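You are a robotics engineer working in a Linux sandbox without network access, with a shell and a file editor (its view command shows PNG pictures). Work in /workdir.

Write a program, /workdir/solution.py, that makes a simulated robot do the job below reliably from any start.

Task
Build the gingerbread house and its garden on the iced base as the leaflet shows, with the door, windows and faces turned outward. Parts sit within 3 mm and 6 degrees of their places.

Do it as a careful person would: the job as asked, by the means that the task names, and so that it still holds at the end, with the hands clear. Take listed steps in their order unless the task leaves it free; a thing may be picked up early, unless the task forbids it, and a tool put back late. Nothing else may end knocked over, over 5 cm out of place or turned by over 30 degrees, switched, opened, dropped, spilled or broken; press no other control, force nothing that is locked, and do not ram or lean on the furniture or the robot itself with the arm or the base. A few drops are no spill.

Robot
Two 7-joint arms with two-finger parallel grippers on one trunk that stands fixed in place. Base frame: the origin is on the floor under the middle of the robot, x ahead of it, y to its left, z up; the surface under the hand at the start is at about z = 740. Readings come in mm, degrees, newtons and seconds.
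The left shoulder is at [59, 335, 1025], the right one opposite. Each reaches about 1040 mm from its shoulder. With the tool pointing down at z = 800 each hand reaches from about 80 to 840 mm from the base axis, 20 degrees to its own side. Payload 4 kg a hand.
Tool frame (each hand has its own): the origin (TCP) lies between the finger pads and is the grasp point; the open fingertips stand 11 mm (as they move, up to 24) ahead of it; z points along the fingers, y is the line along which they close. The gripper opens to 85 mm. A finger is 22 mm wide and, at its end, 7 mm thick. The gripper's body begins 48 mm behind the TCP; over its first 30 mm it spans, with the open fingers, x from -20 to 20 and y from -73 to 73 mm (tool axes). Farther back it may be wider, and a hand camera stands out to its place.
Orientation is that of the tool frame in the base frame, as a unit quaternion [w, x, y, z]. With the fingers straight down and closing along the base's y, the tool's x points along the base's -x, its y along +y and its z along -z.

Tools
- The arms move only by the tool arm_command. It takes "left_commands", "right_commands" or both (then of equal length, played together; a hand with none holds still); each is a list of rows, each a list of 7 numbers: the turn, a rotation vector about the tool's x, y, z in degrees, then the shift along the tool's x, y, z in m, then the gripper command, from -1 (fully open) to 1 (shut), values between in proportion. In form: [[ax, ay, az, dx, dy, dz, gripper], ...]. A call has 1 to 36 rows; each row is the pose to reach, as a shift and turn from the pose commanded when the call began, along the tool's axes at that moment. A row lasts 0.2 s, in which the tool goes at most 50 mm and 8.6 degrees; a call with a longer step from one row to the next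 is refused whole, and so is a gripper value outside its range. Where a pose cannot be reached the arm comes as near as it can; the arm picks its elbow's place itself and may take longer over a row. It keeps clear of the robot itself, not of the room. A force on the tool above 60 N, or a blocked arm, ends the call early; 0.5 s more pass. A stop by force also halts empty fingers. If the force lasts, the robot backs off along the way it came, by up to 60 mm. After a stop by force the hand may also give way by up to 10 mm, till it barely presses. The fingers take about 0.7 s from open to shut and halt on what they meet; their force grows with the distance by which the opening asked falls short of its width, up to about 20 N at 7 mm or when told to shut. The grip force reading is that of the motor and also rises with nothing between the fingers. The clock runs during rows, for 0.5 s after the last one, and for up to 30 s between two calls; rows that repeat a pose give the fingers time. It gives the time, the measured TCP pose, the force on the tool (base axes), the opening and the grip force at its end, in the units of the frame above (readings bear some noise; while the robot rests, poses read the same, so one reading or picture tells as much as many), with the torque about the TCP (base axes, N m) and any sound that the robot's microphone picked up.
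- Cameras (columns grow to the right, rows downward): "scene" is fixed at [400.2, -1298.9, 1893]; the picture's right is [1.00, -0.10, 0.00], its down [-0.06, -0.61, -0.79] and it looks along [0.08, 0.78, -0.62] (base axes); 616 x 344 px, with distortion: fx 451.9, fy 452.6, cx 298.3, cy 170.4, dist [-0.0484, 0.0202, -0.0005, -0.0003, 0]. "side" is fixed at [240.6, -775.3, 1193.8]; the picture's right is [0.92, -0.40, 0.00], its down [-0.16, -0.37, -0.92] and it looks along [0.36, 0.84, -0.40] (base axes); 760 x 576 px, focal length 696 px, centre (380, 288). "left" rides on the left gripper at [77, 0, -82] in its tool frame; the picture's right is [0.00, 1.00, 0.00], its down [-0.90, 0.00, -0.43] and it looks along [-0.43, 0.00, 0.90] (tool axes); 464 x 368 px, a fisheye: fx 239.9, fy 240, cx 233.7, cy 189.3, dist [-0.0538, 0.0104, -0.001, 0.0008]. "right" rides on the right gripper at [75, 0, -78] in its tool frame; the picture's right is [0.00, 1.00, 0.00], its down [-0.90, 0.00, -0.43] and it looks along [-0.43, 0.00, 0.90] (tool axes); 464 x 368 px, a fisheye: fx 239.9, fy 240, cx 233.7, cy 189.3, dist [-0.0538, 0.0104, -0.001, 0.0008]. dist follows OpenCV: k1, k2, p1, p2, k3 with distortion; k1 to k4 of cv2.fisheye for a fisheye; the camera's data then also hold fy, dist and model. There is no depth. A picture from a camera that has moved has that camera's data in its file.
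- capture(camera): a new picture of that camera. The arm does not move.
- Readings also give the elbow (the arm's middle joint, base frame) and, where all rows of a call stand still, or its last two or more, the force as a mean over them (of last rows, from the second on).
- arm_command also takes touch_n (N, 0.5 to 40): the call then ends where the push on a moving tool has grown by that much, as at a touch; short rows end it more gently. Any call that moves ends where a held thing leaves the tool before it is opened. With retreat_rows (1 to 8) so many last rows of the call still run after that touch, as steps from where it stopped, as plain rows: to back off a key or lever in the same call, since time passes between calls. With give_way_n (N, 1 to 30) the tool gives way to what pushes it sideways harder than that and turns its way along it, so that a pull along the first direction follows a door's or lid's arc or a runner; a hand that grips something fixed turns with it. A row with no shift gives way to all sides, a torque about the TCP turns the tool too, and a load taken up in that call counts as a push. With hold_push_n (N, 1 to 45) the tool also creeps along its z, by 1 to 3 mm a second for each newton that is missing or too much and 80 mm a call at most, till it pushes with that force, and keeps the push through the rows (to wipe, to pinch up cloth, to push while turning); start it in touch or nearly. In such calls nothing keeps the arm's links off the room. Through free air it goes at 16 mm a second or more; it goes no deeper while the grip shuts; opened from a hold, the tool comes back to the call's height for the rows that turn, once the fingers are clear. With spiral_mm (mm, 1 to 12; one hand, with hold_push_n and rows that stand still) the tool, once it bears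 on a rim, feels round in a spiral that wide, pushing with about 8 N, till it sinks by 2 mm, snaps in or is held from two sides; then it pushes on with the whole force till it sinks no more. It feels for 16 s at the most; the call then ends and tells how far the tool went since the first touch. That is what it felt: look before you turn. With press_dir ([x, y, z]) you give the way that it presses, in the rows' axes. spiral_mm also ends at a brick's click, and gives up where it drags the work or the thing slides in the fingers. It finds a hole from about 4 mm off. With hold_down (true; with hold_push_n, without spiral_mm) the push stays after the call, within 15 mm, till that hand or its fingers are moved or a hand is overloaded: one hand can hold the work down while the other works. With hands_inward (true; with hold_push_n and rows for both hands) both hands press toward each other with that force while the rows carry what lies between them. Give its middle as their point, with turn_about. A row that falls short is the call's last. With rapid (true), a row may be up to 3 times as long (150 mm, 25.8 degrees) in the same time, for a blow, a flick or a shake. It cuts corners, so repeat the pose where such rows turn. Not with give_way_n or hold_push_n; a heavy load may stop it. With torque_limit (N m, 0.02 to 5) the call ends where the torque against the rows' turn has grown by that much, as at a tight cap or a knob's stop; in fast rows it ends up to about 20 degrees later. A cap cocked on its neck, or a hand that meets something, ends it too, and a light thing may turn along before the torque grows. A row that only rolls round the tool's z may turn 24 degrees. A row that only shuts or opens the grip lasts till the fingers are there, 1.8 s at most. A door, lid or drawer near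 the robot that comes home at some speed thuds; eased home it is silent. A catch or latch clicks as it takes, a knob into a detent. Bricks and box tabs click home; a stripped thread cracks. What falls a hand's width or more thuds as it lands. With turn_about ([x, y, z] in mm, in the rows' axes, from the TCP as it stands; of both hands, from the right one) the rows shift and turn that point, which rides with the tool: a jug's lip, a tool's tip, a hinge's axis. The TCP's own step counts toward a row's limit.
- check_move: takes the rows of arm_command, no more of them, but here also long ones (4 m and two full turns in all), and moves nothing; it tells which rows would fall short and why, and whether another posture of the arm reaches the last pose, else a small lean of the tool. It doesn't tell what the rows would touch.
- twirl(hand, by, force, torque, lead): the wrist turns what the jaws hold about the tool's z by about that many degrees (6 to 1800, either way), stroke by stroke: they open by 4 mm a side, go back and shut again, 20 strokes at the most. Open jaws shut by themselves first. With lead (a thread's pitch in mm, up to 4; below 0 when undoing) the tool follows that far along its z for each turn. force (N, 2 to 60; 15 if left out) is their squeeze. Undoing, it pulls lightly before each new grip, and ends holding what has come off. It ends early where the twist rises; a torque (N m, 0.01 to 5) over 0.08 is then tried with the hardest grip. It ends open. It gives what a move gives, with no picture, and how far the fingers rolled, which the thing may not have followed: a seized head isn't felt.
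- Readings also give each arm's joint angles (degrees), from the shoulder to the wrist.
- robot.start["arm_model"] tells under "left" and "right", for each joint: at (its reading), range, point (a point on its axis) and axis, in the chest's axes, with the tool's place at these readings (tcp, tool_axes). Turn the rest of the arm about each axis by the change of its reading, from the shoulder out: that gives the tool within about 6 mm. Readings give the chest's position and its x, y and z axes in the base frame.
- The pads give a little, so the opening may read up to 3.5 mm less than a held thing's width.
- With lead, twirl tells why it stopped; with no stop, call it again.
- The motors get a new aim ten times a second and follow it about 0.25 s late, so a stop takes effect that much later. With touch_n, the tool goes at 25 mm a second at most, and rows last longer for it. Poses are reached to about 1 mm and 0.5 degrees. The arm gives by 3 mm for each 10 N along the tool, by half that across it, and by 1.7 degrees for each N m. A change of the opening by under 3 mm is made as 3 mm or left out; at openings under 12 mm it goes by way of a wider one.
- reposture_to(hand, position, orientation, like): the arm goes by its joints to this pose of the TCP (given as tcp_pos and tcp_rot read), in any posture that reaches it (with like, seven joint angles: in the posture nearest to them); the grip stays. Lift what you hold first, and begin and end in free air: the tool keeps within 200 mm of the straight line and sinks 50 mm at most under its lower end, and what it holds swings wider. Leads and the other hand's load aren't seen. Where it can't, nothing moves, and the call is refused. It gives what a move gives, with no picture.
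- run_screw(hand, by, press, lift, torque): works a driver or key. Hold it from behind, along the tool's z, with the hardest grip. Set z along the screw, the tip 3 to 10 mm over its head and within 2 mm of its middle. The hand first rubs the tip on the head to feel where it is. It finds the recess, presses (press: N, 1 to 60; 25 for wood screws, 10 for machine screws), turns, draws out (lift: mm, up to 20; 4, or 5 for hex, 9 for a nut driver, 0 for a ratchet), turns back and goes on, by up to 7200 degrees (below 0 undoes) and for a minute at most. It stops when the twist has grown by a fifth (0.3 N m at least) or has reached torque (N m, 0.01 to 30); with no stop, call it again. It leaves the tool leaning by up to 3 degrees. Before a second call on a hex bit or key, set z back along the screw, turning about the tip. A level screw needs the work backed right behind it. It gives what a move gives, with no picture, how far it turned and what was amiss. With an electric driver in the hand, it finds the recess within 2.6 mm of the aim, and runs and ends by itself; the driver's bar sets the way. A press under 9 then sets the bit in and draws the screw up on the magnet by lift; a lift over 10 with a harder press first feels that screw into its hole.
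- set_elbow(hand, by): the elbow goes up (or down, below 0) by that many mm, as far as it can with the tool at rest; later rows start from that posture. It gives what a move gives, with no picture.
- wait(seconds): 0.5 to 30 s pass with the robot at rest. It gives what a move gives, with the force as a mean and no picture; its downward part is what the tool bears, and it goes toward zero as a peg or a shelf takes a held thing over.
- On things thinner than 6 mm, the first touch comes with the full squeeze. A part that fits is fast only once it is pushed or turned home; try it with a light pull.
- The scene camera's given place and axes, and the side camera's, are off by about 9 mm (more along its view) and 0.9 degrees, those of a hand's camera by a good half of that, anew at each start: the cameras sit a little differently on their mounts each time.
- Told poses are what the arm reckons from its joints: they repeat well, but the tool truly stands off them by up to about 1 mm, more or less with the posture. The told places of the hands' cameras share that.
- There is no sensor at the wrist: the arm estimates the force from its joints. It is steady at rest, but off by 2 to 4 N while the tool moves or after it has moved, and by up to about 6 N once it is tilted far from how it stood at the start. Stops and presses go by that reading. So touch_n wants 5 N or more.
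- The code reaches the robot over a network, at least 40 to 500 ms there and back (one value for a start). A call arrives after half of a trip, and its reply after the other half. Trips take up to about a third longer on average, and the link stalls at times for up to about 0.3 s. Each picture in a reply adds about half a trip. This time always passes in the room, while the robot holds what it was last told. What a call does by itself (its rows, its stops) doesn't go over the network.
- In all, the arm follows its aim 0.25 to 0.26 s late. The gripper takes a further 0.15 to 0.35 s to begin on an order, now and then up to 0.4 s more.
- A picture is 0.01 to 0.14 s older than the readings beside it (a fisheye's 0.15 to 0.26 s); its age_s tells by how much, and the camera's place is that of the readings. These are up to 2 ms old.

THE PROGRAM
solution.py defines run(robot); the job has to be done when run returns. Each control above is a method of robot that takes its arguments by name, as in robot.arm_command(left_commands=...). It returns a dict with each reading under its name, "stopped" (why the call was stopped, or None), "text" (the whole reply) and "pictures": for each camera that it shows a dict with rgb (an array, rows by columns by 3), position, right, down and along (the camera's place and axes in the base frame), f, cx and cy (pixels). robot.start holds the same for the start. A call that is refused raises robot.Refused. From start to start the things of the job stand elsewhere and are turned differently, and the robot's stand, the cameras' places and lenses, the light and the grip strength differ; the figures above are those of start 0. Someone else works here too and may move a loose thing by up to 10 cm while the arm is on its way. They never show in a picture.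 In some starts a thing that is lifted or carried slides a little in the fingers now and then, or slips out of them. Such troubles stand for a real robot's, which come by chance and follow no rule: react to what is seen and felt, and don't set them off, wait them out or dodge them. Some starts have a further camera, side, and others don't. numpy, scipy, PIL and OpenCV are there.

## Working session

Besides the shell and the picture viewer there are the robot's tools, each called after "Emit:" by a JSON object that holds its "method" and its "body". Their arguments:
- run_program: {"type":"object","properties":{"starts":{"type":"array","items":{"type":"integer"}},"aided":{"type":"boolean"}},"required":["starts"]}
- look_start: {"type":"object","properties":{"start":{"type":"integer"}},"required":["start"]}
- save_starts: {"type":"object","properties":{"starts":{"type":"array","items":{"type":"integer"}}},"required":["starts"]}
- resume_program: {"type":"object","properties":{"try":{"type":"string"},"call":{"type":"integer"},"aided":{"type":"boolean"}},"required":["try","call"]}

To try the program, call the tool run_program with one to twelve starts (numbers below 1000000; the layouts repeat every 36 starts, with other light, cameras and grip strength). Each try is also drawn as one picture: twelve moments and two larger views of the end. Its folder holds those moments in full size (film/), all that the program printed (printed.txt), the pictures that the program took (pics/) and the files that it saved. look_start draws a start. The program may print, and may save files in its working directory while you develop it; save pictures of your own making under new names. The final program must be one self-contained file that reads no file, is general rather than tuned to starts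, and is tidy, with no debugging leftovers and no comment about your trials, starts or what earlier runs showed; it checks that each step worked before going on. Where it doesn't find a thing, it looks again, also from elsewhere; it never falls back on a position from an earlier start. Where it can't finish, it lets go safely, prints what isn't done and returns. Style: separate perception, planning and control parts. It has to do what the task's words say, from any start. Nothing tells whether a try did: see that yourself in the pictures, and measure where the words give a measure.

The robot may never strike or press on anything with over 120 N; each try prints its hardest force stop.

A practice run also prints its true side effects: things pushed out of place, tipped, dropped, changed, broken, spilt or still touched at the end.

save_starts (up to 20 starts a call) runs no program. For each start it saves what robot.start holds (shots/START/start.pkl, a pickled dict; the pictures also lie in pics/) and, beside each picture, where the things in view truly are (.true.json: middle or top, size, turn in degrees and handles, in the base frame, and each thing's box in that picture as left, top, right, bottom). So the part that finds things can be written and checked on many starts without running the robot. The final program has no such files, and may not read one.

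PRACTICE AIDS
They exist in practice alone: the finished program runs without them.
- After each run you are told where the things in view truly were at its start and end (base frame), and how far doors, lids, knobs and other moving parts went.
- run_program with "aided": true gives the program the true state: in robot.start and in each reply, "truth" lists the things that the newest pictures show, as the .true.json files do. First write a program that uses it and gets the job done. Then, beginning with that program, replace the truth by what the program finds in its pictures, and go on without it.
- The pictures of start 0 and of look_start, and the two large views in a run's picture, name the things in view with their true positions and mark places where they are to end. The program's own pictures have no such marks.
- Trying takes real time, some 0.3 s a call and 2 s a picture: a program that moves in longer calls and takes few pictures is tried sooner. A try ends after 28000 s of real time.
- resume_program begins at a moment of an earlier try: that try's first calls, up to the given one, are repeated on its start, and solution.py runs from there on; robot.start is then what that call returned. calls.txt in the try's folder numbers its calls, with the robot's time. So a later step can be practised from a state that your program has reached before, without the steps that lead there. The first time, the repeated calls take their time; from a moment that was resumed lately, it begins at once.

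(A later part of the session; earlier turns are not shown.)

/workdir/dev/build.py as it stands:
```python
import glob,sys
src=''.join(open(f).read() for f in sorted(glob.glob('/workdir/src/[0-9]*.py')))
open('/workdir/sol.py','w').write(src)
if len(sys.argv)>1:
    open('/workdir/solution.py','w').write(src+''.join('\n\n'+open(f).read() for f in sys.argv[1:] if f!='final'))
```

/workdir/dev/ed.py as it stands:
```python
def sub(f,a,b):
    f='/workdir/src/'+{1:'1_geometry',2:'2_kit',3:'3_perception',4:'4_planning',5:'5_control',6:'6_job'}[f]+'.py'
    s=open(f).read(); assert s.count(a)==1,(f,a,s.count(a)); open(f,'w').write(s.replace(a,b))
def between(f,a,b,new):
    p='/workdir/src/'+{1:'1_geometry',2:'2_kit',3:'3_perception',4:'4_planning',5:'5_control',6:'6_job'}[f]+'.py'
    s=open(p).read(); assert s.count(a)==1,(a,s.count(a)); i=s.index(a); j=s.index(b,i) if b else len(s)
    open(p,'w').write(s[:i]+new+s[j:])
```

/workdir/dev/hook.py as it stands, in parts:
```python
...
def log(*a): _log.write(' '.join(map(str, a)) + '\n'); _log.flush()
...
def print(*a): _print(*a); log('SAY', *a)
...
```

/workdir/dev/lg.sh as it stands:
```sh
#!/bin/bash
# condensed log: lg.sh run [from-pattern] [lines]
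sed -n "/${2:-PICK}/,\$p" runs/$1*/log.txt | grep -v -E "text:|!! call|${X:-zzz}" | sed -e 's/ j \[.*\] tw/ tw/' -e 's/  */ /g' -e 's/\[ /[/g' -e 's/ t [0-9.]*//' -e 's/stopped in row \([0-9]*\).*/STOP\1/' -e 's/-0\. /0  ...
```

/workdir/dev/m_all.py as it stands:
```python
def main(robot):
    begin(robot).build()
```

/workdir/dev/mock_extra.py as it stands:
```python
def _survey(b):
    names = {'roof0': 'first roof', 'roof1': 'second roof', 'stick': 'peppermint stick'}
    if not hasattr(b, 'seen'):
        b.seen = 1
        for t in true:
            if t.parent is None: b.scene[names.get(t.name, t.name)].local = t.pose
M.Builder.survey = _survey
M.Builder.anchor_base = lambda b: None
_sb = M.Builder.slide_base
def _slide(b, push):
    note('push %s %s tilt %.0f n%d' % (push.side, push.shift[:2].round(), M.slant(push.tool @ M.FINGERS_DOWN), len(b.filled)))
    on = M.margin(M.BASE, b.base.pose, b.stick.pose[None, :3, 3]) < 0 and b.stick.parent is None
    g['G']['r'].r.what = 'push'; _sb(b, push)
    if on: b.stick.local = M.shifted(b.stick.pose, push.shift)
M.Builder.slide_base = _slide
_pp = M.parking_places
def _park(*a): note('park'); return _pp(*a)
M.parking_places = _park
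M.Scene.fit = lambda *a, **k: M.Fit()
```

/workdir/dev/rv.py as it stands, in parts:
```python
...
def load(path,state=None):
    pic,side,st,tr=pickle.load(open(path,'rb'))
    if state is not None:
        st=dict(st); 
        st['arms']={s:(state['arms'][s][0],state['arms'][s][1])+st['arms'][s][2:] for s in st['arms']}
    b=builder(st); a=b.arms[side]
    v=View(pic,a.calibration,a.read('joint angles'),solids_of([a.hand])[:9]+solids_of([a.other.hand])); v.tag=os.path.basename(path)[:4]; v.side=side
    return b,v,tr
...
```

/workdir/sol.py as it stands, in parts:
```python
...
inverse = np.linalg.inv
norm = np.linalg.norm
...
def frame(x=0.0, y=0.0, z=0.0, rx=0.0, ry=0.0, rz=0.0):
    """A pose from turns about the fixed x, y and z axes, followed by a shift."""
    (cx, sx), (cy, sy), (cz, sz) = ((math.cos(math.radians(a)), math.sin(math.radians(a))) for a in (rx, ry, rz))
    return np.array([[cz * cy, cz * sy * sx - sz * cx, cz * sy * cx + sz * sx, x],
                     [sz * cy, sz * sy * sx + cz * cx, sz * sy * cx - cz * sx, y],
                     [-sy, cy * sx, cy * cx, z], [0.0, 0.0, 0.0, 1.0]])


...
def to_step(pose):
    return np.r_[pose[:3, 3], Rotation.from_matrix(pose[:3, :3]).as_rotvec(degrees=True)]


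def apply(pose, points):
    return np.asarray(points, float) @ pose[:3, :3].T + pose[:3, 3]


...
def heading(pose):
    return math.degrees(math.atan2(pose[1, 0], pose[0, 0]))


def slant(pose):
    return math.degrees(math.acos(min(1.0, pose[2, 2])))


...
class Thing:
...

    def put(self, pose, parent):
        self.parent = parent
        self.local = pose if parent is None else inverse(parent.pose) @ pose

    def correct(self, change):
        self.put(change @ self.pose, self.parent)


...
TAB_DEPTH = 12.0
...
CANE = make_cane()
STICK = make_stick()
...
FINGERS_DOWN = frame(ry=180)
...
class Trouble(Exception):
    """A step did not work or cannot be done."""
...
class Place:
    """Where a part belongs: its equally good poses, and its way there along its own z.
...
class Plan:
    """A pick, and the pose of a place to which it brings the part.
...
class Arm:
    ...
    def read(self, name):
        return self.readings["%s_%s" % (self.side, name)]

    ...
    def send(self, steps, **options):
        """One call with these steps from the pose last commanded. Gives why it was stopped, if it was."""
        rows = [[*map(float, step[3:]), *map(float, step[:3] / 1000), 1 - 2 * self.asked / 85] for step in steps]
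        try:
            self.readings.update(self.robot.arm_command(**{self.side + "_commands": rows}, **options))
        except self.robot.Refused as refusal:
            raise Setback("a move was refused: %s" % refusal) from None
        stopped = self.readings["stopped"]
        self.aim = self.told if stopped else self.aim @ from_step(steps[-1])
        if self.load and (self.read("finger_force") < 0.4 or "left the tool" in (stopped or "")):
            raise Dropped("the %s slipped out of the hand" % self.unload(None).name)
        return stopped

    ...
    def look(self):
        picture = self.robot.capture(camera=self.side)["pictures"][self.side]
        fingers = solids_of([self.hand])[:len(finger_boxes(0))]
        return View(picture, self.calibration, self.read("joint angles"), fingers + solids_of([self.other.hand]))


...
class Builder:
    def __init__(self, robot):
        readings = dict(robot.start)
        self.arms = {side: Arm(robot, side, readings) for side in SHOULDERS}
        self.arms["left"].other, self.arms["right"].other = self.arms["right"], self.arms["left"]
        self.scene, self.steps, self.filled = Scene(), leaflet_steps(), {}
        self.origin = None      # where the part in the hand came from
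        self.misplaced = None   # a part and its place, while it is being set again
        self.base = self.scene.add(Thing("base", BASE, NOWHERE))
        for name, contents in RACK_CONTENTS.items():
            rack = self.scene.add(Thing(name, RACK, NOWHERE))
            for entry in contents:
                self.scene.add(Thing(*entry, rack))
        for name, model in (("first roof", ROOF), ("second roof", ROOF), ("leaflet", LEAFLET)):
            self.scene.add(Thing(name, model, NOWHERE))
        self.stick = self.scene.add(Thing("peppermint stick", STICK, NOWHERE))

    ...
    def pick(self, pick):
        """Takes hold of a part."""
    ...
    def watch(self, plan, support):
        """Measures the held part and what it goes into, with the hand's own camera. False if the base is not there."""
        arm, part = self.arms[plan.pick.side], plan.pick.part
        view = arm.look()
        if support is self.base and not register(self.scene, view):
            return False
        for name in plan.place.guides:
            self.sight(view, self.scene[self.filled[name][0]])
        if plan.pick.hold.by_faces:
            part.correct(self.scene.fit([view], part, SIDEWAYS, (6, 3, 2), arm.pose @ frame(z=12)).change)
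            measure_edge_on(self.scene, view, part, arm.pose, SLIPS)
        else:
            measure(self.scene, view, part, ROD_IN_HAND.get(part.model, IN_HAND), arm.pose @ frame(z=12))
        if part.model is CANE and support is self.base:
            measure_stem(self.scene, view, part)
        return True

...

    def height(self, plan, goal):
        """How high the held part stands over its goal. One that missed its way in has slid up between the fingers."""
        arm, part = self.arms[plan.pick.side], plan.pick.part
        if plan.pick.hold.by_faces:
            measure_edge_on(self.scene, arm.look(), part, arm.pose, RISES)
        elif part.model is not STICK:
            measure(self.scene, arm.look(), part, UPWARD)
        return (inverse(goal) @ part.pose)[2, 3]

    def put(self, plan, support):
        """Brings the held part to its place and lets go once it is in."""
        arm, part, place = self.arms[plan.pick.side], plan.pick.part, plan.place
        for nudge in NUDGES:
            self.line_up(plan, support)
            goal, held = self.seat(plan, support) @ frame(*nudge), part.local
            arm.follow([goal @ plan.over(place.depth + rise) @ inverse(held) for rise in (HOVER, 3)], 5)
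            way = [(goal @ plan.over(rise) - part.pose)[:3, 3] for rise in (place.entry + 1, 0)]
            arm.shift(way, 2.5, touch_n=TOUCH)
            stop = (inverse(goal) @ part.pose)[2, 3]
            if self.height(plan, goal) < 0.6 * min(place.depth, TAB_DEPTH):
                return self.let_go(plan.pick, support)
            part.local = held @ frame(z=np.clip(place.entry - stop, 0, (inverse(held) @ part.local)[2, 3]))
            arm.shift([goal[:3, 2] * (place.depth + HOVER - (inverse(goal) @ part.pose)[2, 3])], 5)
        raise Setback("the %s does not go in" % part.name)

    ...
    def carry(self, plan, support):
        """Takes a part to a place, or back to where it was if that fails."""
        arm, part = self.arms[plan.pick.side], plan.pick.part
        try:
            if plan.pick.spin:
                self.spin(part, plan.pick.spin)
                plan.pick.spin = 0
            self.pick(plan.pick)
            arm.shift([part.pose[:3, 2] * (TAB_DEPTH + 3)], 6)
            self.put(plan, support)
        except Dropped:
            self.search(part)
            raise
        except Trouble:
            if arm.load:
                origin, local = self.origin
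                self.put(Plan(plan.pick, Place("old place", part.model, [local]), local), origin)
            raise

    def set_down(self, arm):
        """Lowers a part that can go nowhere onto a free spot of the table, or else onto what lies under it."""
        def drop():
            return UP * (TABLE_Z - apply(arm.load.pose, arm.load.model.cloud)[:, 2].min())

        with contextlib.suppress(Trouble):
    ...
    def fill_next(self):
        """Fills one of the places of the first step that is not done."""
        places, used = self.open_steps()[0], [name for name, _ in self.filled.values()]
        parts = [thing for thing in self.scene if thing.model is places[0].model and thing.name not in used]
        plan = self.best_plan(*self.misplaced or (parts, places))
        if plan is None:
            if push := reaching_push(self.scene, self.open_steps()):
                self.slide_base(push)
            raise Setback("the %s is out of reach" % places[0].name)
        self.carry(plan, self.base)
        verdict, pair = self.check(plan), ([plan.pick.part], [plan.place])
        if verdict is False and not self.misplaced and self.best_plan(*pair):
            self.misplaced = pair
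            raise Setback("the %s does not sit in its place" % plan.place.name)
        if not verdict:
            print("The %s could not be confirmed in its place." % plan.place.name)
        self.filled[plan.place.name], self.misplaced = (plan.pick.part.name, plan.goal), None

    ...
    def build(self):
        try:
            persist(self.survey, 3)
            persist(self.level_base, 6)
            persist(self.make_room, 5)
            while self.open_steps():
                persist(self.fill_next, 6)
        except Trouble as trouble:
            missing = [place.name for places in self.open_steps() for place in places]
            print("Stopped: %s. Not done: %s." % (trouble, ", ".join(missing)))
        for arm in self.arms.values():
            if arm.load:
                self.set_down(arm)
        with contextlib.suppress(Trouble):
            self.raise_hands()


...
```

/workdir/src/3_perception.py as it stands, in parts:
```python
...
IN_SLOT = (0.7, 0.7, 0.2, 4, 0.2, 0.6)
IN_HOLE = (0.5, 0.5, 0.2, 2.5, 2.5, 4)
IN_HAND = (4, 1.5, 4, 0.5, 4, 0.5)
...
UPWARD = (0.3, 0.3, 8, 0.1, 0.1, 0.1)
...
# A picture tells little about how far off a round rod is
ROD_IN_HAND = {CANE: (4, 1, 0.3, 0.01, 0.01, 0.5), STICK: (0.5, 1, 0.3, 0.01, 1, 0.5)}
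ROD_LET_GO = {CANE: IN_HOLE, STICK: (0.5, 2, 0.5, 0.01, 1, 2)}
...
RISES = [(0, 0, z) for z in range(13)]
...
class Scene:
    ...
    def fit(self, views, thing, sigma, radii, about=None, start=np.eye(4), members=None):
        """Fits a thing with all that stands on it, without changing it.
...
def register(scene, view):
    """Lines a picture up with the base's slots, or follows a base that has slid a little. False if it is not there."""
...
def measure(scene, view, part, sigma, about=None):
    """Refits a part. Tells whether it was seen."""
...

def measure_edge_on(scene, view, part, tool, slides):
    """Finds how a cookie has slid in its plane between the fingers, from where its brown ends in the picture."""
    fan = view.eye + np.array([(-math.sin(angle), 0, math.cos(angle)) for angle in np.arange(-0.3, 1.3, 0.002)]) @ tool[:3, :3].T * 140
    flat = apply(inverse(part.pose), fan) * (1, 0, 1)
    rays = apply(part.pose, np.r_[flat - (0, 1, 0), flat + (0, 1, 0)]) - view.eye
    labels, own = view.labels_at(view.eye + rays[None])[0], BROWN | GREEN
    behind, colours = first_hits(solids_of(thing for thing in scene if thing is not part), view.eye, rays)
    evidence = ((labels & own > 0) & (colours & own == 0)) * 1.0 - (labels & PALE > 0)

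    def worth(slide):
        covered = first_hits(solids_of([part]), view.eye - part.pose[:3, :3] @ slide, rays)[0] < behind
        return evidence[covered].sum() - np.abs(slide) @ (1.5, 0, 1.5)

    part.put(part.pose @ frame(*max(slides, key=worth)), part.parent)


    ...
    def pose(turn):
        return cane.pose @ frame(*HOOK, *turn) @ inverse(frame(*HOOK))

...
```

```bash
cd /workdir && python dev/build.py && cat dev/rv.py && cat > dev/t52.py <<'E'
from dev.rv import *
import sys,glob
def tru(tr,t):
    c=apply(t.pose,(11,0,26.5)); x=min(tr,key=lambda x:norm(np.array(x['centre'])-c))
    return round((x['yaw']-heading(t.pose)+90)%180-90,1) if 'cane' in x['name'] else None
for d in sorted(glob.glob('runs/0[3-5]*')):
    try: L=open(d+'/log.txt').read().split('\n')
    except: continue
    on=False; tags=[]
    for l in L:
        if l.startswith('PUT'): on='cane' in l; first=True
        elif l.startswith('PICK') or 'DONE' in l: on=False
        elif on and l.strip().startswith('look') and first: tags.append(l.split()[1]); first=False
    for tag in tags:
        try: b,v,tr=load('%s/%s.pkl'%(d,tag))
        except Exception as e: print(d,tag,'ERR',e); continue
        a=b.arms[v.side]; t=a.load
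        if t is None or not tr: continue
        register(b.scene,v); l0=t.local; out=[tru(tr,t)]
        for s in (0.5,2,5):
            t.local=l0
            f=b.scene.fit([v],t,(4,1,.3,.01,.01,s),(12,6,3,2),a.pose@frame(z=12)); t.correct(f.change); out+= [tru(tr,t),'%d/%d'%(f.hits,f.count)]
        print(d[5:],tag,to_step(inverse(l0)@FINGERS_DOWN).round(),out)
E
python -m dev.t52
```

```text
"""replay helpers: load views pickled by the hook"""
from dev.tp import *
import glob, os
class _R:
    def __init__(s,start): s.start=start
def builder(st):
    b=Builder(_R(st['readings']))
    for n,(l,p) in st['things'].items():
        if n in b.scene.things:
            b.scene[n].local=l; b.scene[n].parent=b.arms.get(p) or b.scene.things.get(p)
    for s,(v,c,aim,asked,load) in st['arms'].items():
        a=b.arms[s]; a.calibration.values=v; a.calibration.table_colour=c; a.aim=aim; a.asked=asked; a.load=b.scene.things.get(load)
    b.filled=dict(st['filled'])
    return b
def load(path,state=None):
    pic,side,st,tr=pickle.load(open(path,'rb'))
    if state is not None:
        st=dict(st); 
        st['arms']={s:(state['arms'][s][0],state['arms'][s][1])+st['arms'][s][2:] for s in st['arms']}
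    b=builder(st); a=b.arms[side]
    v=View(pic,a.calibration,a.read('joint angles'),solids_of([a.hand])[:9]+solids_of([a.other.hand])); v.tag=os.path.basename(path)[:4]; v.side=side
    return b,v,tr
def endviews(run):
    st=pickle.load(open(run+'/end.pkl','rb')); b=builder(st); vs=[]
    for p in sorted(glob.glob(run+'/v*.pkl')):
        pic,side,s,tr=pickle.load(open(p,'rb')); a=b.arms[side]; a.readings.update(s['readings'])
        v=View(pic,a.calibration,a.read('joint angles'),solids_of([a.hand])[:9]+solids_of([a.other.hand])); v.tag=os.path.basename(p)[:4]; v.side=side; vs.append(v)
    return b,vs
038_start57 v291 [ 11.  -6.  65.  -0.  -0. -90.] [0.6, 0.6, '50/70', 0.6, '50/70', 0.5, '50/70']
044_start4 v328 [ 11.  -0.  67.   0.   0. -90.] [0.5, 0.4, '42/65', 0.1, '41/65', -0.4, '41/65']
044_start4 v347 [ 11.  -3.  66.   9.   9. -90.] [0.4, 0.3, '32/50', -0.4, '32/50', -1.2, '32/48']
047_start4 v349 [ 10.   0.  68.  -0.  -0. -90.] [-0.9, -0.8, '41/66', -0.4, '41/66', 0.5, '41/65']
048_start4 v349 [ 10.  -5.  68.   0.   0. -90.] [-2.6, -2.4, '46/65', -1.1, '47/65', 0.1, '47/65']
048_start4 v378 [10. -0. 69. -0.  0. 90.] [-0.6, -0.6, '36/66', -0.2, '37/66', 0.3, '36/66']
049_start4 v349 [ 10.  -6.  69.   0.   0. -90.] [-1.6, -1.5, '43/65', -0.8, '46/64', -0.3, '46/64']
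049_start4 v373 [10.  0. 69. -0.  0. 90.] [-1.6, -1.5, '39/65', -1.4, '39/65', -1.0, '38/65']
050_start44 v320 [ 10.  -1.  68.  -0.  -0. -90.] [-1.7, -1.6, '39/72', -0.9, '39/71', -0.2, '38/70']
050_start44 v344 [10. -6. 69.  0. -0. 90.] [-1.7, -1.6, '39/72', -0.7, '39/72', 0.1, '39/72']
050_start61 v301 [ 10.   0.  68.  -0.  -0. -90.] [-0.9, -0.9, '40/69', -0.2, '40/69', 0.3, '39/69']
050_start61 v326 [10. -6. 68.  0. -0. 90.] [-5.6, -5.5, '31/75', -4.2, '32/75', -1.1, '32/76']
```

```bash
cd /workdir && tail -32 runs/050_start64/log.txt | sed -e 's/ j \[.*\] tw/ tw/' -e 's/  */ /g' | cut -c1-260; echo; X='look|fit base' W=170 dev/lg.sh 050_start47 'PICK window gable' 26
```

```text
 slid [ 0. 0. 12.] true or gable [ 1.21 0.07 -11.3 ] dyaw 0.1 tilt 2
 move 463 left [473.3 -75.58 876.46] err [ 0.19 -0.19 0.4 -0.12 -0.01 0.01] F [0.7, 0.4, -0.3] w 6.8 3.0 tw -61 t 688.1 
 move 464 left [471.92 -76.19 876.48] err [ 0.05 -0.12 -0.27 -0.32 -0.08 0.23] F [0.8, 0.2, -0.8] w 6.8 3.3 tw -61 t 689.1 
 look v465 left t 689.1
 fit base 1 [0.01 0.23 0. 0. 0. 0.01] 191/204
 slid [ 0. 0. -0.] true or gable [ 1.51 0.92 -9.09] dyaw -0.0 tilt 2
 move 466 left [470.03 -75.17 869.49] err [0.24 0.22 0.14 0.16 0.18 0.14] F [0.1, 0.8, -0.5] w 6.8 3.3 tw -62 t 691.1 
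 !! call 467 arm_command stopped in row 7 (left hand): the force on the tool changed by as much as was asked; the commanded pose now lies on the row's line, as far along as the tool got []
 text: time_s: 693.2 | left_tcp_pos: [470.7, -76.6, 857.3] | left_tcp_rot: [-0.004, 0.999, 0.039, 0.002] | left_ft_force: [0.5, 1.0, -0.5] | left_ft_torque: [-0.23, 0.0, 0.1] | left_gripper_width: 6.8 | left_finger_force: 3.5 | left_joint angles: [49.7, 46.0, 
 move 467 left [469.75 -75.5 854.53] err [ 0.63 0.5 -4.23 0. 0.12 0.09] F [0.5, 1.0, -0.5] w 6.8 3.5 tw -62 t 693.2 stopped in row 7 (left hand): the force on the tool changed by as much as was asked; the commanded pose now lies on the row's line, as far along
 look v468 left t 693.2
 slid [ 0. -0. 11.] true or gable [ 0.92 1.44 -14.02] dyaw -0.0 tilt 0
 move 469 left [470.43 -75.97 868.75] err [ 0.13 0.41 -1.3 -0.01 0.11 0.01] F [0.0, 0.6, -0.6] w 6.8 3.7 tw -62 t 694.8 
 move 470 left [471.82 -75.01 868.71] err [ 0.01 0.55 -0.93 0.04 0.29 0.14] F [0.7, 0.4, -0.7] w 6.8 3.4 tw -62 t 695.8 
 look v471 left t 695.8
 fit base 1 [ 0.07 0.38 -0. 0. 0. 0.02] 189/204
 slid [1. 0. 0.] true or gable [ 0.33 1.48 -10.68] dyaw -0.2 tilt 0
 move 472 left [470.68 -73.48 861.72] err [-0.1 0.39 -0.14 -0.33 -0.17 -0.05] F [0.8, -0.9, 0.4] w 7.2 4.1 tw -62 t 697.8 
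 move 473 left [470.9 -72.92 846.67] err [ 1.06 1.12 -2.51 -0.35 -0.01 -0.16] F [1.0, -2.5, 4.6] w 7.2 4.2 tw -62 t 700.0 
 look v474 left t 700.0
 slid [ 0. 0. 12.] true or gable [ -1.71 0.23 -14.27] dyaw -0.3 tilt 1
 move 475 left [472.06 -73.98 859.16] err [-0.41 -0.23 0.71 -0.13 -0.01 -0.1 ] F [0.3, -1.0, -1.6] w 7.2 4.5 tw -62 t 701.6 
 move 476 left [470.8 -74.87 859.2 ] err [-0.39 -0.04 -0.45 -0.11 0.07 -0.17] F [1.5, -0.6, -0.7] w 6.8 3.9 tw -62 t 702.6 
 look v477 left t 702.6
 fit base 1 [0.08 0.42 0. 0. 0. 0.02] 177/194
 slid [ 1.5 -0. -0. ] true or gable [ -2.58 0.6 -12.22] dyaw -0.3 tilt 1
 !! call 478 arm_command stopped in row 3 (left hand): the held thing left the tool; the commanded pose is now the measured one []
 text: time_s: 704.3 | left_tcp_pos: [469.8, -75.9, 849.6] | left_tcp_rot: [-0.003, 0.999, 0.04, -0.001] | left_ft_force: [0.7, -0.2, 0.1] | left_ft_torque: [-0.05, -0.03, 0.16] | left_gripper_width: 6.8 | left_finger_force: 3.3 | left_joint angles: [49.3, 46.
SAY Stopped: the door gable has fallen over. Not done: door gable, window gable, right wall, left wall, right roof, left roof, gingerbread man, snowman, forked tree, peppermint stick, right fence, left fence, pointed tree, right cane, left cane.
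 move 480 left [ 500. 210. 1160.] err [ 0.99 -0.56 0.38 0.25 -0.15 0.25] F [0.8, 0.5, -0.7] w 6.8 3.3 tw 145 t 710.9 
 move 481 right [ 500. -210. 1160.] err [ 1.41 -0.75 1.08 0.11 -0.1 -0.39] F [-1.7, 0.3, -0.3] w 17.2 0.1 tw -145 t 715.1 
END sim 715.1 pics 150 cpu 118

PICK window gable left call 91 cost 5.6 lean 0 hold [40.24 -9.87 121.33 47.82 12.56 76.53] cpu 52
 move 92 left [814.12 267.66 917.81] err [0.41 0.33 0.39 -0.15 0.11 0.05] F [-0.2, 2.6, 0.2] w 30.4 0.0 tw 148 
 fit wall rack 1 [-0.38 -0.52 0 0 0 -0.57] 258/294
 fit window gable 1 [0.03 0.3 -0.06 0.24 -0.06 -0.28] 144/145
 move 94 left [818.31 276.79 907.22] err [-0.36 0.28 -0.44 0.13 0.01 0.08] F [-0.1, 2.3, -0.6] w 30.4 0.1 tw 147 
 move 95 left [834.35 300.49 879.27] err [-0.08 0.5 0.25 0.11 0.15 0.02] F [-1.9, 2.5, 1.3] w 30.4 0.1 tw 148 
 grip 96 left 17.2 17.9 1.4
 grip 97 left 30 30.1 0.1
 grip 98 left 17.13 17.9 2.8
 move 99 left [834.45 301.32 894.64] err [0.19 -0.34 0.02 0.08 0.11 0.01] F [-1.3, 1.1, -1.5] w 17.9 3.4 tw 149 
PUT window gable call 99
 move 101 left [653.4 61.13 899.16] err [0.33 -0.9 0.83 0.05 0.12 -0.23] F [0.0, -0.3, -0.3] w 17.9 2.8 tw -7 
 fit window gable 1 [0.76 -3.58 1.73 0.71 1.96 0.14] 48/156
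 measured False window gable true ow gable [1.62 18.44 1.55] dyaw -9.0 tilt 11
 move 103 left [653.4 61.13 892.16] err [0.3 -0.45 0.26 0.19 0.18 -0.11] F [-0.6, 0.7, 1.1] w 17.9 3.5 tw -6 
 move 104 left [653.07 60.68 877.33] err [-2.06 5.4 -5.07 -0.22 0.12 -0.01] F [-1.1, -0.4, 0.5] w 17.9 2.4 tw -6 STOP6
 fit window gable 1 [0.63 0.09 -4.18 0 0.05 -0.01] 4/133
 measured False window gable true ow gable [3.1 18.38 4.32] dyaw -10.0 tilt 11
 move 106 left [653.27 60.05 899.07] err [-0.06 -0.1 -0.66 0.13 0.06 0.12] F [-1.5, -0.6, -1.9] w 17.9 2.7 tw -7 
 move 107 left [653.4 61.13 899.16] err [-0.65 -0.46 -0.19 0.22 -0.11 0.02] F [-1.4, -0.4, -0.8] w 17.9 2.5 tw -7 
 fit window gable 1 [3.44 -0.65 -5.48 0.4 1.84 0.13] 38/152
 measured False window gable true ow gable [2.92 18.64 4.28] dyaw -9.6 tilt 12
 move 109 left [653.4 61.13 892.16] err [-0.44 0.12 -0.17 0.22 -0.11 0.02] F [-0.9, 1.2, 1.3] w 17.9 3.4 tw -7 
 move 110 left [653.55 60.71 877.29] err [-1.34 4.66 -4.99 -0.07 -0.02 0.21] F [-0.8, 1.0, 2.8] w 17.9 3.4 tw -6 STOP8
 fit window gable 1 [0.45 0 -4.88 0 0.04 0 ] 4/130
 measured False window gable true ow gable [3.52 19.22 4.15] dyaw -9.6 tilt 12
```

```bash
cd /workdir && grep -h -A1 "left the tool" runs/*/log.txt | grep text: | python -c "
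import sys,re
for l in sys.stdin:
    print(re.findall(r'(left|right)_gripper_width: ([0-9.]+)',l), re.findall(r'_finger_force: ([0-9.]+)',l))
" | head -30; grep -l "left the tool" runs/*/log.txt | tr '\n' ' '; grep -h "slipped" runs/0[3-5]*/log.txt | sort | uniq -c; cat dev/feas.py
```

```text
[('left', '14.9'), ('right', '16.4')] ['0.0', '0.1']
[('left', '14.9'), ('right', '16.1')] ['0.0', '0.0']
[('left', '14.9'), ('right', '16.7')] ['0.0', '1.9']
[('left', '14.9'), ('right', '18.0')] ['0.1', '0.0']
[('left', '14.9'), ('right', '16.4')] ['0.0', '0.1']
[('left', '15.0'), ('right', '17.3')] ['0.0', '2.2']
[('left', '14.9'), ('right', '16.1')] ['0.2', '0.0']
[('left', '6.6'), ('right', '85.0')] ['3.0', '0.0']
[('left', '18.4'), ('right', '85.2')] ['0.0', '0.0']
[('left', '85.2'), ('right', '18.0')] ['0.1', '0.0']
[('left', '40.1'), ('right', '85.3')] ['0.0', '0.0']
[('left', '40.1'), ('right', '85.3')] ['0.2', '0.0']
[('left', '85.5'), ('right', '7.1')] ['0.4', '0.2']
[('left', '85.5'), ('right', '6.9')] ['0.5', '0.0']
[('left', '85.5'), ('right', '6.9')] ['0.5', '0.1']
[('left', '85.5'), ('right', '6.4')] ['0.9', '0.1']
[('left', '6.9'), ('right', '85.5')] ['0.1', '0.6']
[('left', '6.9'), ('right', '85.5')] ['0.1', '0.7']
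[('left', '85.5'), ('right', '4.3')] ['0.3', '0.1']
[('left', '85.5'), ('right', '6.9')] ['0.4', '0.6']
[('left', '85.5'), ('right', '7.1')] ['0.5', '0.2']
[('left', '85.5'), ('right', '7.1')] ['0.7', '0.0']
[('left', '7.2'), ('right', '85.2')] ['0.6', '0.1']
[('left', '85.5'), ('right', '0.8')] ['0.1', '0.1']
[('left', '18.9'), ('right', '85.1')] ['3.0', '0.1']
[('left', '85.2'), ('right', '7.2')] ['0.0', '0.1']
[('left', '6.8'), ('right', '17.2')] ['3.3', '0.1']
runs/018_start50/log.txt runs/021_start50/log.txt runs/023_start50/log.txt runs/026_start50/log.txt runs/027_start50/log.txt runs/028_start14/log.txt runs/032_start50/log.txt runs/039_start19/log.txt runs/039_start22/log.txt runs/040_start5/log.txt runs/043_start20/log.txt runs/043_start4/log.txt runs/044_start20/log.txt runs/044_start4/log.txt runs/045_start20/log.txt runs/050_start47/log.txt runs/050_start64/log.txt       1     raise Dropped("the %s slipped out of the hand" % self.unload(None).name)
      1 <run_path>.Dropped: the peppermint stick slipped out of the hand
     12 SAY Setback: the peppermint stick slipped out of the hand.
      2 SAY Stopped: the peppermint stick slipped out of the hand. Not done: door gable, window gable, right wall, left wall, right roof, left roof, gingerbread man, snowman, forked tree, peppermint stick, right fence, left fence, right cane, left cane, pointed tree.
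      1 SAY the door gable slipped out of the hand
      1 SAY the second roof slipped out of the hand
from dev.plan import *
import sys,time
def scene_of(s):
    sc=fullscene(s); b=sc['base']; b.local=on_table(BASE,b.pose)
    t=sc.things.pop('stick'); t.name='peppermint stick'; sc.add(t)
    return sc
if __name__=='__main__':
  for s in map(int,sys.argv[1:]):
    sc=scene_of(s); steps=leaflet_steps(); t0=time.time()
    plans=forecast(sc,steps); o=level(sc['base'].pose)
    res=[pair_up(p,o,0.99) for p in plans]
    bad=[list(p)[0][1].name for p,r in zip(plans,res) if r[-1][0]>=99]
    cane=[(round(c,1),p and p.pick.side[0],p and p.pick.spin,p and round(float((p.goal[:3,:3]@p.slope)[1]),2)) for c,p in res[-1]]
    rack=sc['front cane'].pose
    print(s,'base',o[:2,3].round(),round(heading(o)),'cane',rack[:2,3].round(),round(heading(rack)),cane,bad,flush=True)
```

```bash
cd /workdir && cat dev/mock.py | head -80; timeout 500 python -m dev.mock 7 14 2>&1 | tail -20
```

```text
"""offline dry run with perfect perception: python -m dev.mock LAYOUTS  (runs sol.py + hook in /tmp/mock)"""
import sys, os, time, pickle, types
from dev.plan import fullscene
import numpy as np
os.makedirs('/tmp/mock', exist_ok=True)
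def dry(s):
    true = fullscene(s); st = pickle.load(open(f'/workdir/shots/{s}/start.pkl', 'rb'))
    d = '/tmp/mock/%d' % s; os.makedirs(d, exist_ok=True); os.chdir(d); open('log.txt', 'w').close()
    M = types.ModuleType('m'); g = M.__dict__
    exec(compile(open('/workdir/sol.py').read(), '/workdir/sol.py', 'exec'), g)
    notes = []
    def note(t):
        if t not in notes: notes.append(t)
    class Robot:
        class Refused(Exception): pass
        def __init__(r):
            r.start = {k: v for k, v in st.items() if k != 'pictures'}; r.rd = dict(r.start); r.t = 0; r.n = 0
            r.pose = {h: M.make_pose(M.Rotation.from_quat(np.roll(st[h + '_tcp_rot'], -1)).as_matrix(), st[h + '_tcp_pos']) for h in ('left', 'right')}
        def arm_command(r, **kw):
            h = 'left' if 'left_commands' in kw else 'right'; rows = np.array(kw[h + '_commands']); assert 1 <= len(rows) <= 36
            prev0 = p0 = prev = r.pose[h]; sg = 1 if h == 'left' else -1; j = list(r.rd[h + '_joint angles']); b = g['G']['b']; arm = b.arms[h]; r.n += 1
            w = (1 - rows[-1, 6]) * 42.5; cloud = b.scene.cloud(without=[arm.load])
            for row in rows:
                p = p0 @ M.from_step(np.r_[row[3:6] * 1000, row[:3]]); dist, ang = M.gap(prev, p); prev = p
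                if dist > 50 or ang > 8.6: raise r.Refused('step')
                reach, bend, tw = M.posture(h, p); j[6] = sg * (tw + 360 * round((sg * j[6] - tw) / 360))
                if reach > 734 or abs(j[6]) > 168 or bend > 118: note('LIMIT@%s' % r.what); os.environ.get('V') and print('LIMIT',r.what,[f.name for f in __import__('traceback').extract_stack()][-14:-2][-9:],p[:3,3].round(),round(reach),round(j[6]),round(bend))
                if dist > 8 and M.clearance(M.hand_boxes(w), p, cloud) < 0.3: note('HIT@%s' % r.what); os.environ.get('V') and print('HIT',r.what,[f.name for f in __import__('traceback').extract_stack()][-12:-2:1][-9:],'row',[i for i,x in enumerate(rows) if (x==row).all()][0],len(rows),p[:3,3].round(),prev0[:3,3].round(),w,[t.name for t in b.scene if M.clearance(M.hand_boxes(w),p,M.apply(t.pose,t.model.cloud))<.3])
            r.pose[h] = prev; r.t += 0.2 * len(rows) + 0.7
            r.rd.update({h + '_tcp_pos': list(prev[:3, 3]), h + '_tcp_rot': list(np.roll(M.Rotation.from_matrix(prev[:3, :3]).as_quat(), 1)), h + '_joint angles': j,
                         h + '_gripper_width': w + (2 if 24 < w < 25 else 0), h + '_finger_force': 3.0, 'stopped': None, 'time_s': r.t, 'text': ''})
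            return dict(r.rd)
    robot = Robot(); robot.what = 'survey'; pics = [0]
    def look(arm): pics[0] += 1
    names = {'roof0': 'first roof', 'roof1': 'second roof', 'stick': 'peppermint stick'}
    def survey(b):
        for t in true:
            if t.parent is None: b.scene[names.get(t.name, t.name)].local = t.pose
        if b.stick.pose[0, 3] > 0: b.stick.local = g['MOCK_STICK'](b) if 'MOCK_STICK' in g else b.stick.local
    M.Arm.look = look; M.Builder.survey = survey; M.Builder.sight = lambda b, v, p: True
    M.register = M.measure = M.confirm = M.locate = lambda *a, **k: True
    M.measure_stem = M.measure_edge_on = lambda *a, **k: None
    if os.path.exists('/workdir/dev/mock_extra.py'): exec(open('/workdir/dev/mock_extra.py').read(), dict(globals(), M=M, g=g, true=true, layout=s, note=note))
    exec(compile(open('/workdir/dev/hook.py').read().replace("_wrap(Arm, 'look', after=_after_look)", '').replace("pickle.dump(_state(b), open('s%03d.pkl' % G['r'].n, 'wb'))", 'pass'), 'hook', 'exec'), g)
    g['_print'] = lambda *a: note(' '.join(map(str, a)))
    g['_wrap'](M.Builder, 'pick', before=lambda b, p: setattr(robot, 'what', p.part.name))
    g['main'] = lambda r: g['begin'](r).build()
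    t0 = time.process_time(); M.run(robot)
    print('%2d' % s, 'filled', len(g['G']['b'].filled), 'calls', robot.n, 'pics', pics[0], 'cpu %.0f' % (time.process_time() - t0), notes, flush=True)
    os.chdir('/workdir')
if __name__ == '__main__':
    for s in sys.argv[1:]: dry(int(s))
 7 filled 15 calls 198 pics 62 cpu 53 ['park', 'LIMIT@peppermint stick']
14 filled 15 calls 206 pics 62 cpu 59 ['park', 'LIMIT@peppermint stick']
```

```bash
cd /workdir && V=1 timeout 500 python -m dev.mock 7 2>&1 | cut -c1-220 | tail -12; grep -A14 "PICK pepp" /tmp/mock/7/log.txt | head -20 | sed -e 's/  */ /g' | cut -c1-200; python - <<'E'
import pickle
st=pickle.load(open('/workdir/shots/7/start.pkl','rb')); print(st['arm_model']['right']['range'], st['arm_model']['left']['range'])
E
```

```text
LIMIT peppermint stick ['make_room', 'carry', 'g', 'g', 'pick', 'travel', 'g', 'follow', 'send'] [ 488. -384. 1048.] 544 -179 79
LIMIT peppermint stick ['make_room', 'carry', 'g', 'g', 'pick', 'travel', 'g', 'follow', 'send'] [ 487. -374. 1042.] 539 -172 78
 7 filled 15 calls 198 pics 62 cpu 54 ['park', 'LIMIT@peppermint stick']
PICK peppermint stick right call 0 cost 1.6 lean 0 hold [ 0. -0. 21. 0. -0. 180.] cpu 10
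 move 1 left [ 380. 620. 1090.] err [ 0. -0. 0. 0. 0. -0.] F [0.0, 0.0, 0.0] w 85.0 3.0 j [ 20 36 -21 50 12 95 140] tw 140 t 3.7 
 move 3 right [442. -16. 837.] err [-0. 0. 0. 0. 0. 0.] F [0.0, 0.0, 0.0] w 24.0 3.0 j [ 30 23 56 86 -19 81 73] tw -73 t 13.3 
 move 4 right [442. -16. 822.] err [-0. 0. 0. 0. -0. -0.] F [0.0, 0.0, 0.0] w 24.0 3.0 j [ 30 23 56 86 -19 81 72] tw -72 t 14.4 
 move 5 right [442. -16. 782.] err [ 0. -0. 0. 0. -0. 0.] F [0.0, 0.0, 0.0] w 24.0 3.0 j [ 30 23 56 86 -19 81 70] tw -70 t 17.7 
 grip 6 right 7.2 7.200000000000001 3.0
 move 7 right [442. -16. 797.] err [-0. 0. 0. 0. -0. 0.] F [0.0, 0.0, 0.0] w 7.200000000000001 3.0 j [ 30 23 56 86 -19 81 71] tw -71 t 20.3 
PUT free spot call 7
 move 8 right [ 540. -240. 796.5] err [0. 0. 0. 0. 0. 0.] F [0.0, 0.0, 0.0] w 7.200000000000001 3.0 j [ 30 23 56 86 -19 81 14] tw -14 t 23.6 
 measured True peppermint stick 
 move 9 right [ 540. -240. 789.5] err [ 0. 0. 0. 0. 0. -0.] F [0.0, 0.0, 0.0] w 7.200000000000001 3.0 j [ 30 23 56 86 -19 81 13] tw -13 t 24.900000000000002 
 move 10 right [ 540. -240. 766.5] err [ 0. 0. 0. 0. 0. -0.] F [0.0, 0.0, 0.0] w 7.200000000000001 3.0 j [ 30 23 56 86 -19 81 12] tw -12 t 27.800000000000004 
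 grip 11 right 17 17.0 3.0
 move 12 right [ 540. -240. 816.5] err [ 0. 0. 0. 0. 0. -0.] F [0.0, 0.0, 0.0] w 17.0 3.0 j [ 30 23 56 86 -19 81 15] tw -15 t 30.800000000000004 
PICK door gable left call 12 cost 0.1 lean 0 hold [ 0. -0. 115.38 0. -0. 180. ] cpu 11
--
PICK peppermint stick right call 117 cost 1.5 lean 0 hold [ 0. -0. 21. 0. -0. 180.] cpu 37
 move 118 right [ 540. -240. 821.5] err [ 0. 0. 0. 0. 0. -0.] F [0.0, 0.0, 0.0] w 24.0 3.0 j [ 30 23 56 86 -19 81 15] tw -15 t 293.2000000000001 
 move 119 right [ 540. -240. 806.5] err [ 0. 0. 0. 0. -0. -0.] F [0.0, 0.0, 0.0] w 24.0 3.0 j [ 30 23 56 86 -19 81 14] tw -14 t 294.3000000000001 
 move 120 right [ 540. -240. 766.5] err [-0. -0. 0. 0. -0. -0.] F [0.0, 0.0, 0.0] w 24.0 3.0 j [ 30 23 56 86 -19 81 12] tw -12 t 297.60000000000014 
[[-175.0, 175.0], [-126.0, 126.0], [-175.0, 175.0], [2.0, 145.0], [-175.0, 175.0], [-117.0, 117.0], [-175.0, 175.0]] [[-175.0, 175.0], [-126.0, 126.0], [-175.0, 175.0], [2.0, 145.0], [-175.0, 175.0], [-117.0, 117.0], [-175.0, 175.0]]
```

```bash
cd /workdir && cp -r src src_bak_ctx8 && cat dev/ed.py && cat > dev/ed22.py <<'E'
from dev.ed import *
sub(3,"ROD_IN_HAND = {CANE: (4, 1, 0.3, 0.01, 0.01, 0.5),","ROD_IN_HAND = {CANE: (4, 1, 0.3, 0.01, 0.01, 5),")
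sub(3,"IN_HOLE = (0.5, 0.5, 0.2, 2.5, 2.5, 4)","IN_HOLE = (0.5, 0.5, 0.2, 2.5, 2.5, 2)")
sub(3,'''def measure_edge_on(''','''def measure_in_hand(scene, view, part, tool):
    """Refits a held part, also one that has swung about the line along which the fingers close."""
    held, pads = part.local, tool @ frame(z=12)
    for swing in (0, 8, -8, 16, -16, 24, -24)[:1 if part.model in ROD_IN_HAND else None]:
        part.correct(pads @ frame(ry=swing) @ inverse(pads))
        if measure(scene, view, part, ROD_IN_HAND.get(part.model, IN_HAND), pads):
            return
        part.local = held


def measure_edge_on(''')
sub(6,"measure(self.scene, view, part, ROD_IN_HAND.get(part.model, IN_HAND), arm.pose @ frame(z=12))","measure_in_hand(self.scene, view, part, arm.pose)")
E
python -m dev.ed22 && python dev/build.py && cat > dev/t53.py <<'E'
from dev.rv import *
import sys
def tru(tr,t):
    c=apply(t.pose,t.model.middle); x=min(tr,key=lambda x:norm(np.array(x['centre'])-c))
    return (t.pose[:3,:3].T@(np.array(x['centre'])-c)).round(1),round((x['yaw']-heading(t.pose)+90)%180-90,1),x['tilt'],round(slant(t.pose),1)
for a in sys.argv[1:]:
    r,tag=a.split(':'); b,v,tr=load('runs/%s/v%03d.pkl'%(r,int(tag))); a=b.arms[v.side]; t=a.load
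    register(b.scene,v); held=t.local; pads=a.pose@frame(z=12)
    for swing in (0,8,-8,16,-16,24,-24):
        t.local=held; t.correct(pads@frame(ry=swing)@inverse(pads))
        f=b.scene.fit([v],t,IN_HAND,(12,6,3,2),pads); t.correct(f.change)
        print(swing,f.step,f.hits,f.count,*tru(tr,t))
E
python -m dev.t53 050_start47:102 050_start47:108; python -m dev.vw 050_start47 102:held,base
```

```text
def sub(f,a,b):
    f='/workdir/src/'+{1:'1_geometry',2:'2_kit',3:'3_perception',4:'4_planning',5:'5_control',6:'6_job'}[f]+'.py'
    s=open(f).read(); assert s.count(a)==1,(f,a,s.count(a)); open(f,'w').write(s.replace(a,b))
def between(f,a,b,new):
    p='/workdir/src/'+{1:'1_geometry',2:'2_kit',3:'3_perception',4:'4_planning',5:'5_control',6:'6_job'}[f]+'.py'
    s=open(p).read(); assert s.count(a)==1,(a,s.count(a)); i=s.index(a); j=s.index(b,i) if b else len(s)
    open(p,'w').write(s[:i]+new+s[j:])
0 [-6.36 -0.78  2.34  0.54 -1.43 -0.38] 28 150 [-1.6 10.4  1.8] -8.2 11 1.4
8 [-5.46  0.94 -1.79  0.17 -0.88 -0.03] 31 143 [ 0.1 22.8  0.3] -13.6 11 5.5
-8 [-3.39 -0.59  2.97  0.29 -5.81  0.27] 125 142 [-1.5 -1.1  1. ] 0.1 11 10.4
16 [-3.6  -0.91  0.35  0.1   1.69 -0.16] 23 144 [ 4.5 34.3  8.4] -20.4 11 13.5
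-16 [-3.33 -0.54  2.94  0.29  2.16  0.29] 124 141 [-1.5 -1.   0.9] 0.1 11 10.4
24 [ 2.84  1.61 -6.34  0.07 -7.38  0.31] 20 154 [ 5.5 42.5  5.5] -19.4 11 12.9
-24 [13.69  0.11  3.73 -0.34 -9.46  0.08] 28 115 [-0.  -6.5  0.6] 11.7 11 25.5
0 [-5.47 -0.16  0.14  0.09 -9.5  -0.13] 43 144 [-1.6  3.1  1.2] -3.6 12 7.4
8 [-7.14 -0.29 -1.78 -0.14  0.29  0.29] 33 162 [ 0.6 22.5  3.4] -14.8 12 6.5
-8 [-3.49 -0.29 -0.08 -0.18 -6.88  0.25] 124 140 [-1.6 -1.   0.8] -0.0 12 11.3
16 [-5.44 -0.5  -0.77  0.02  3.64 -0.33] 19 145 [ 5.6 34.8 10.2] -22.4 12 14.9
-16 [-3.39 -0.33 -0.07 -0.2   1.08  0.22] 124 140 [-1.6 -1.   0.8] -0.0 12 11.3
24 [-4.23 -0.73 -1.51 -0.15 -4.26  0.08] 21 148 [ 5.9 36.3 10.5] -22.2 12 15.1
-24 [-3.37 -0.33 -0.15 -0.25  9.06  0.23] 121 137 [-1.6 -1.   0.7] -0.0 12 11.4
102 window gable [-6.19 -0.66  2.2   0.51 -2.5  -0.35] 29 149
102 base [-0.54  1.   -0.    0.   -0.   -0.02] 121 166
```

```bash
cd /workdir && cat > dev/ed23.py <<'E'
from dev.ed import *
between(6,'    def height(self, plan, goal):','    def put(self','''    def went_in(self, plan, goal):
        """Tells whether the held part is well into its place. One that missed has slid up between the fingers."""
        arm, part, seen = self.arms[plan.pick.side], plan.pick.part, True
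        if plan.pick.hold.by_faces:
            measure_edge_on(self.scene, arm.look(), part, arm.pose, RISES)
        elif part.model is not STICK:
            seen = measure(self.scene, arm.look(), part, UPWARD)
        return (inverse(goal) @ part.pose)[2, 3] < (0.6 if seen else 0.25) * min(plan.place.depth, TAB_DEPTH)

''')
sub(6,"if self.height(plan, goal) < 0.6 * min(place.depth, TAB_DEPTH):","if self.went_in(plan, goal):")
sub(6,"np.clip(place.entry - stop, 0, (inverse(held) @ part.local)[2, 3])","np.clip(max(place.entry, TAB_DEPTH) + 2 - stop, 0, (inverse(held) @ part.local)[2, 3])")
sub(6,'''            if arm.load:
                origin, local = self.origin
                self.put(Plan(plan.pick, Place("old place", part.model, [local]), local), origin)
            raise
''','''            origin, local = self.origin
            with contextlib.suppress(Trouble):
                if arm.load:
                    self.put(Plan(plan.pick, Place("old place", part.model, [local]), local), origin)
            if arm.load:
                self.set_down(arm)
                raise Trouble("the %s had to be laid aside" % part.name) from None
            raise
''')
sub(6,"self.origin = None      # where the part in the hand came from","self.origin = None, None    # where the part in the hand came from")
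sub(6,"self.misplaced = None   # a part","self.misplaced = None       # a part")
sub(6,'''        for arm in self.arms.values():
            if arm.load:
                self.set_down(arm)
        with''','''        with''')
sub(5,'''(self.read("finger_force") < 0.4 or "left the tool" in (stopped or "")):''','''self.read("finger_force") < (1.0 if "left the tool" in (stopped or "") else 0.4):''')
sub(6,'''        if not verdict:
            print(''','''        if verdict is None and plan.pick.part.model not in ROD_LET_GO:
            raise Trouble("the %s is not seen in its place" % plan.place.name)
        if not verdict:
            print(''')
E
python -m dev.ed23 && python dev/build.py && grep -h "could not be confirmed" runs/0[3-5]*/log.txt | sort | uniq -c; grep -l "could not be confirmed" runs/0[3-5]*/log.txt; timeout 300 python -m dev.mock 11; python dev/build.py dev/hook.py dev/m_all.py; python -c "import solution"
```

```text
      1 SAY The left cane could not be confirmed in its place.
      1 SAY The left wall could not be confirmed in its place.
      1 SAY The right cane could not be confirmed in its place.
      1 SAY The right wall could not be confirmed in its place.
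      1 SAY The window gable could not be confirmed in its place.
runs/044_start4/log.txt
runs/050_start47/log.txt
11 filled 15 calls 205 pics 63 cpu 60 ['park', 'push right [-72.  -4.] tilt 24 n0']
```

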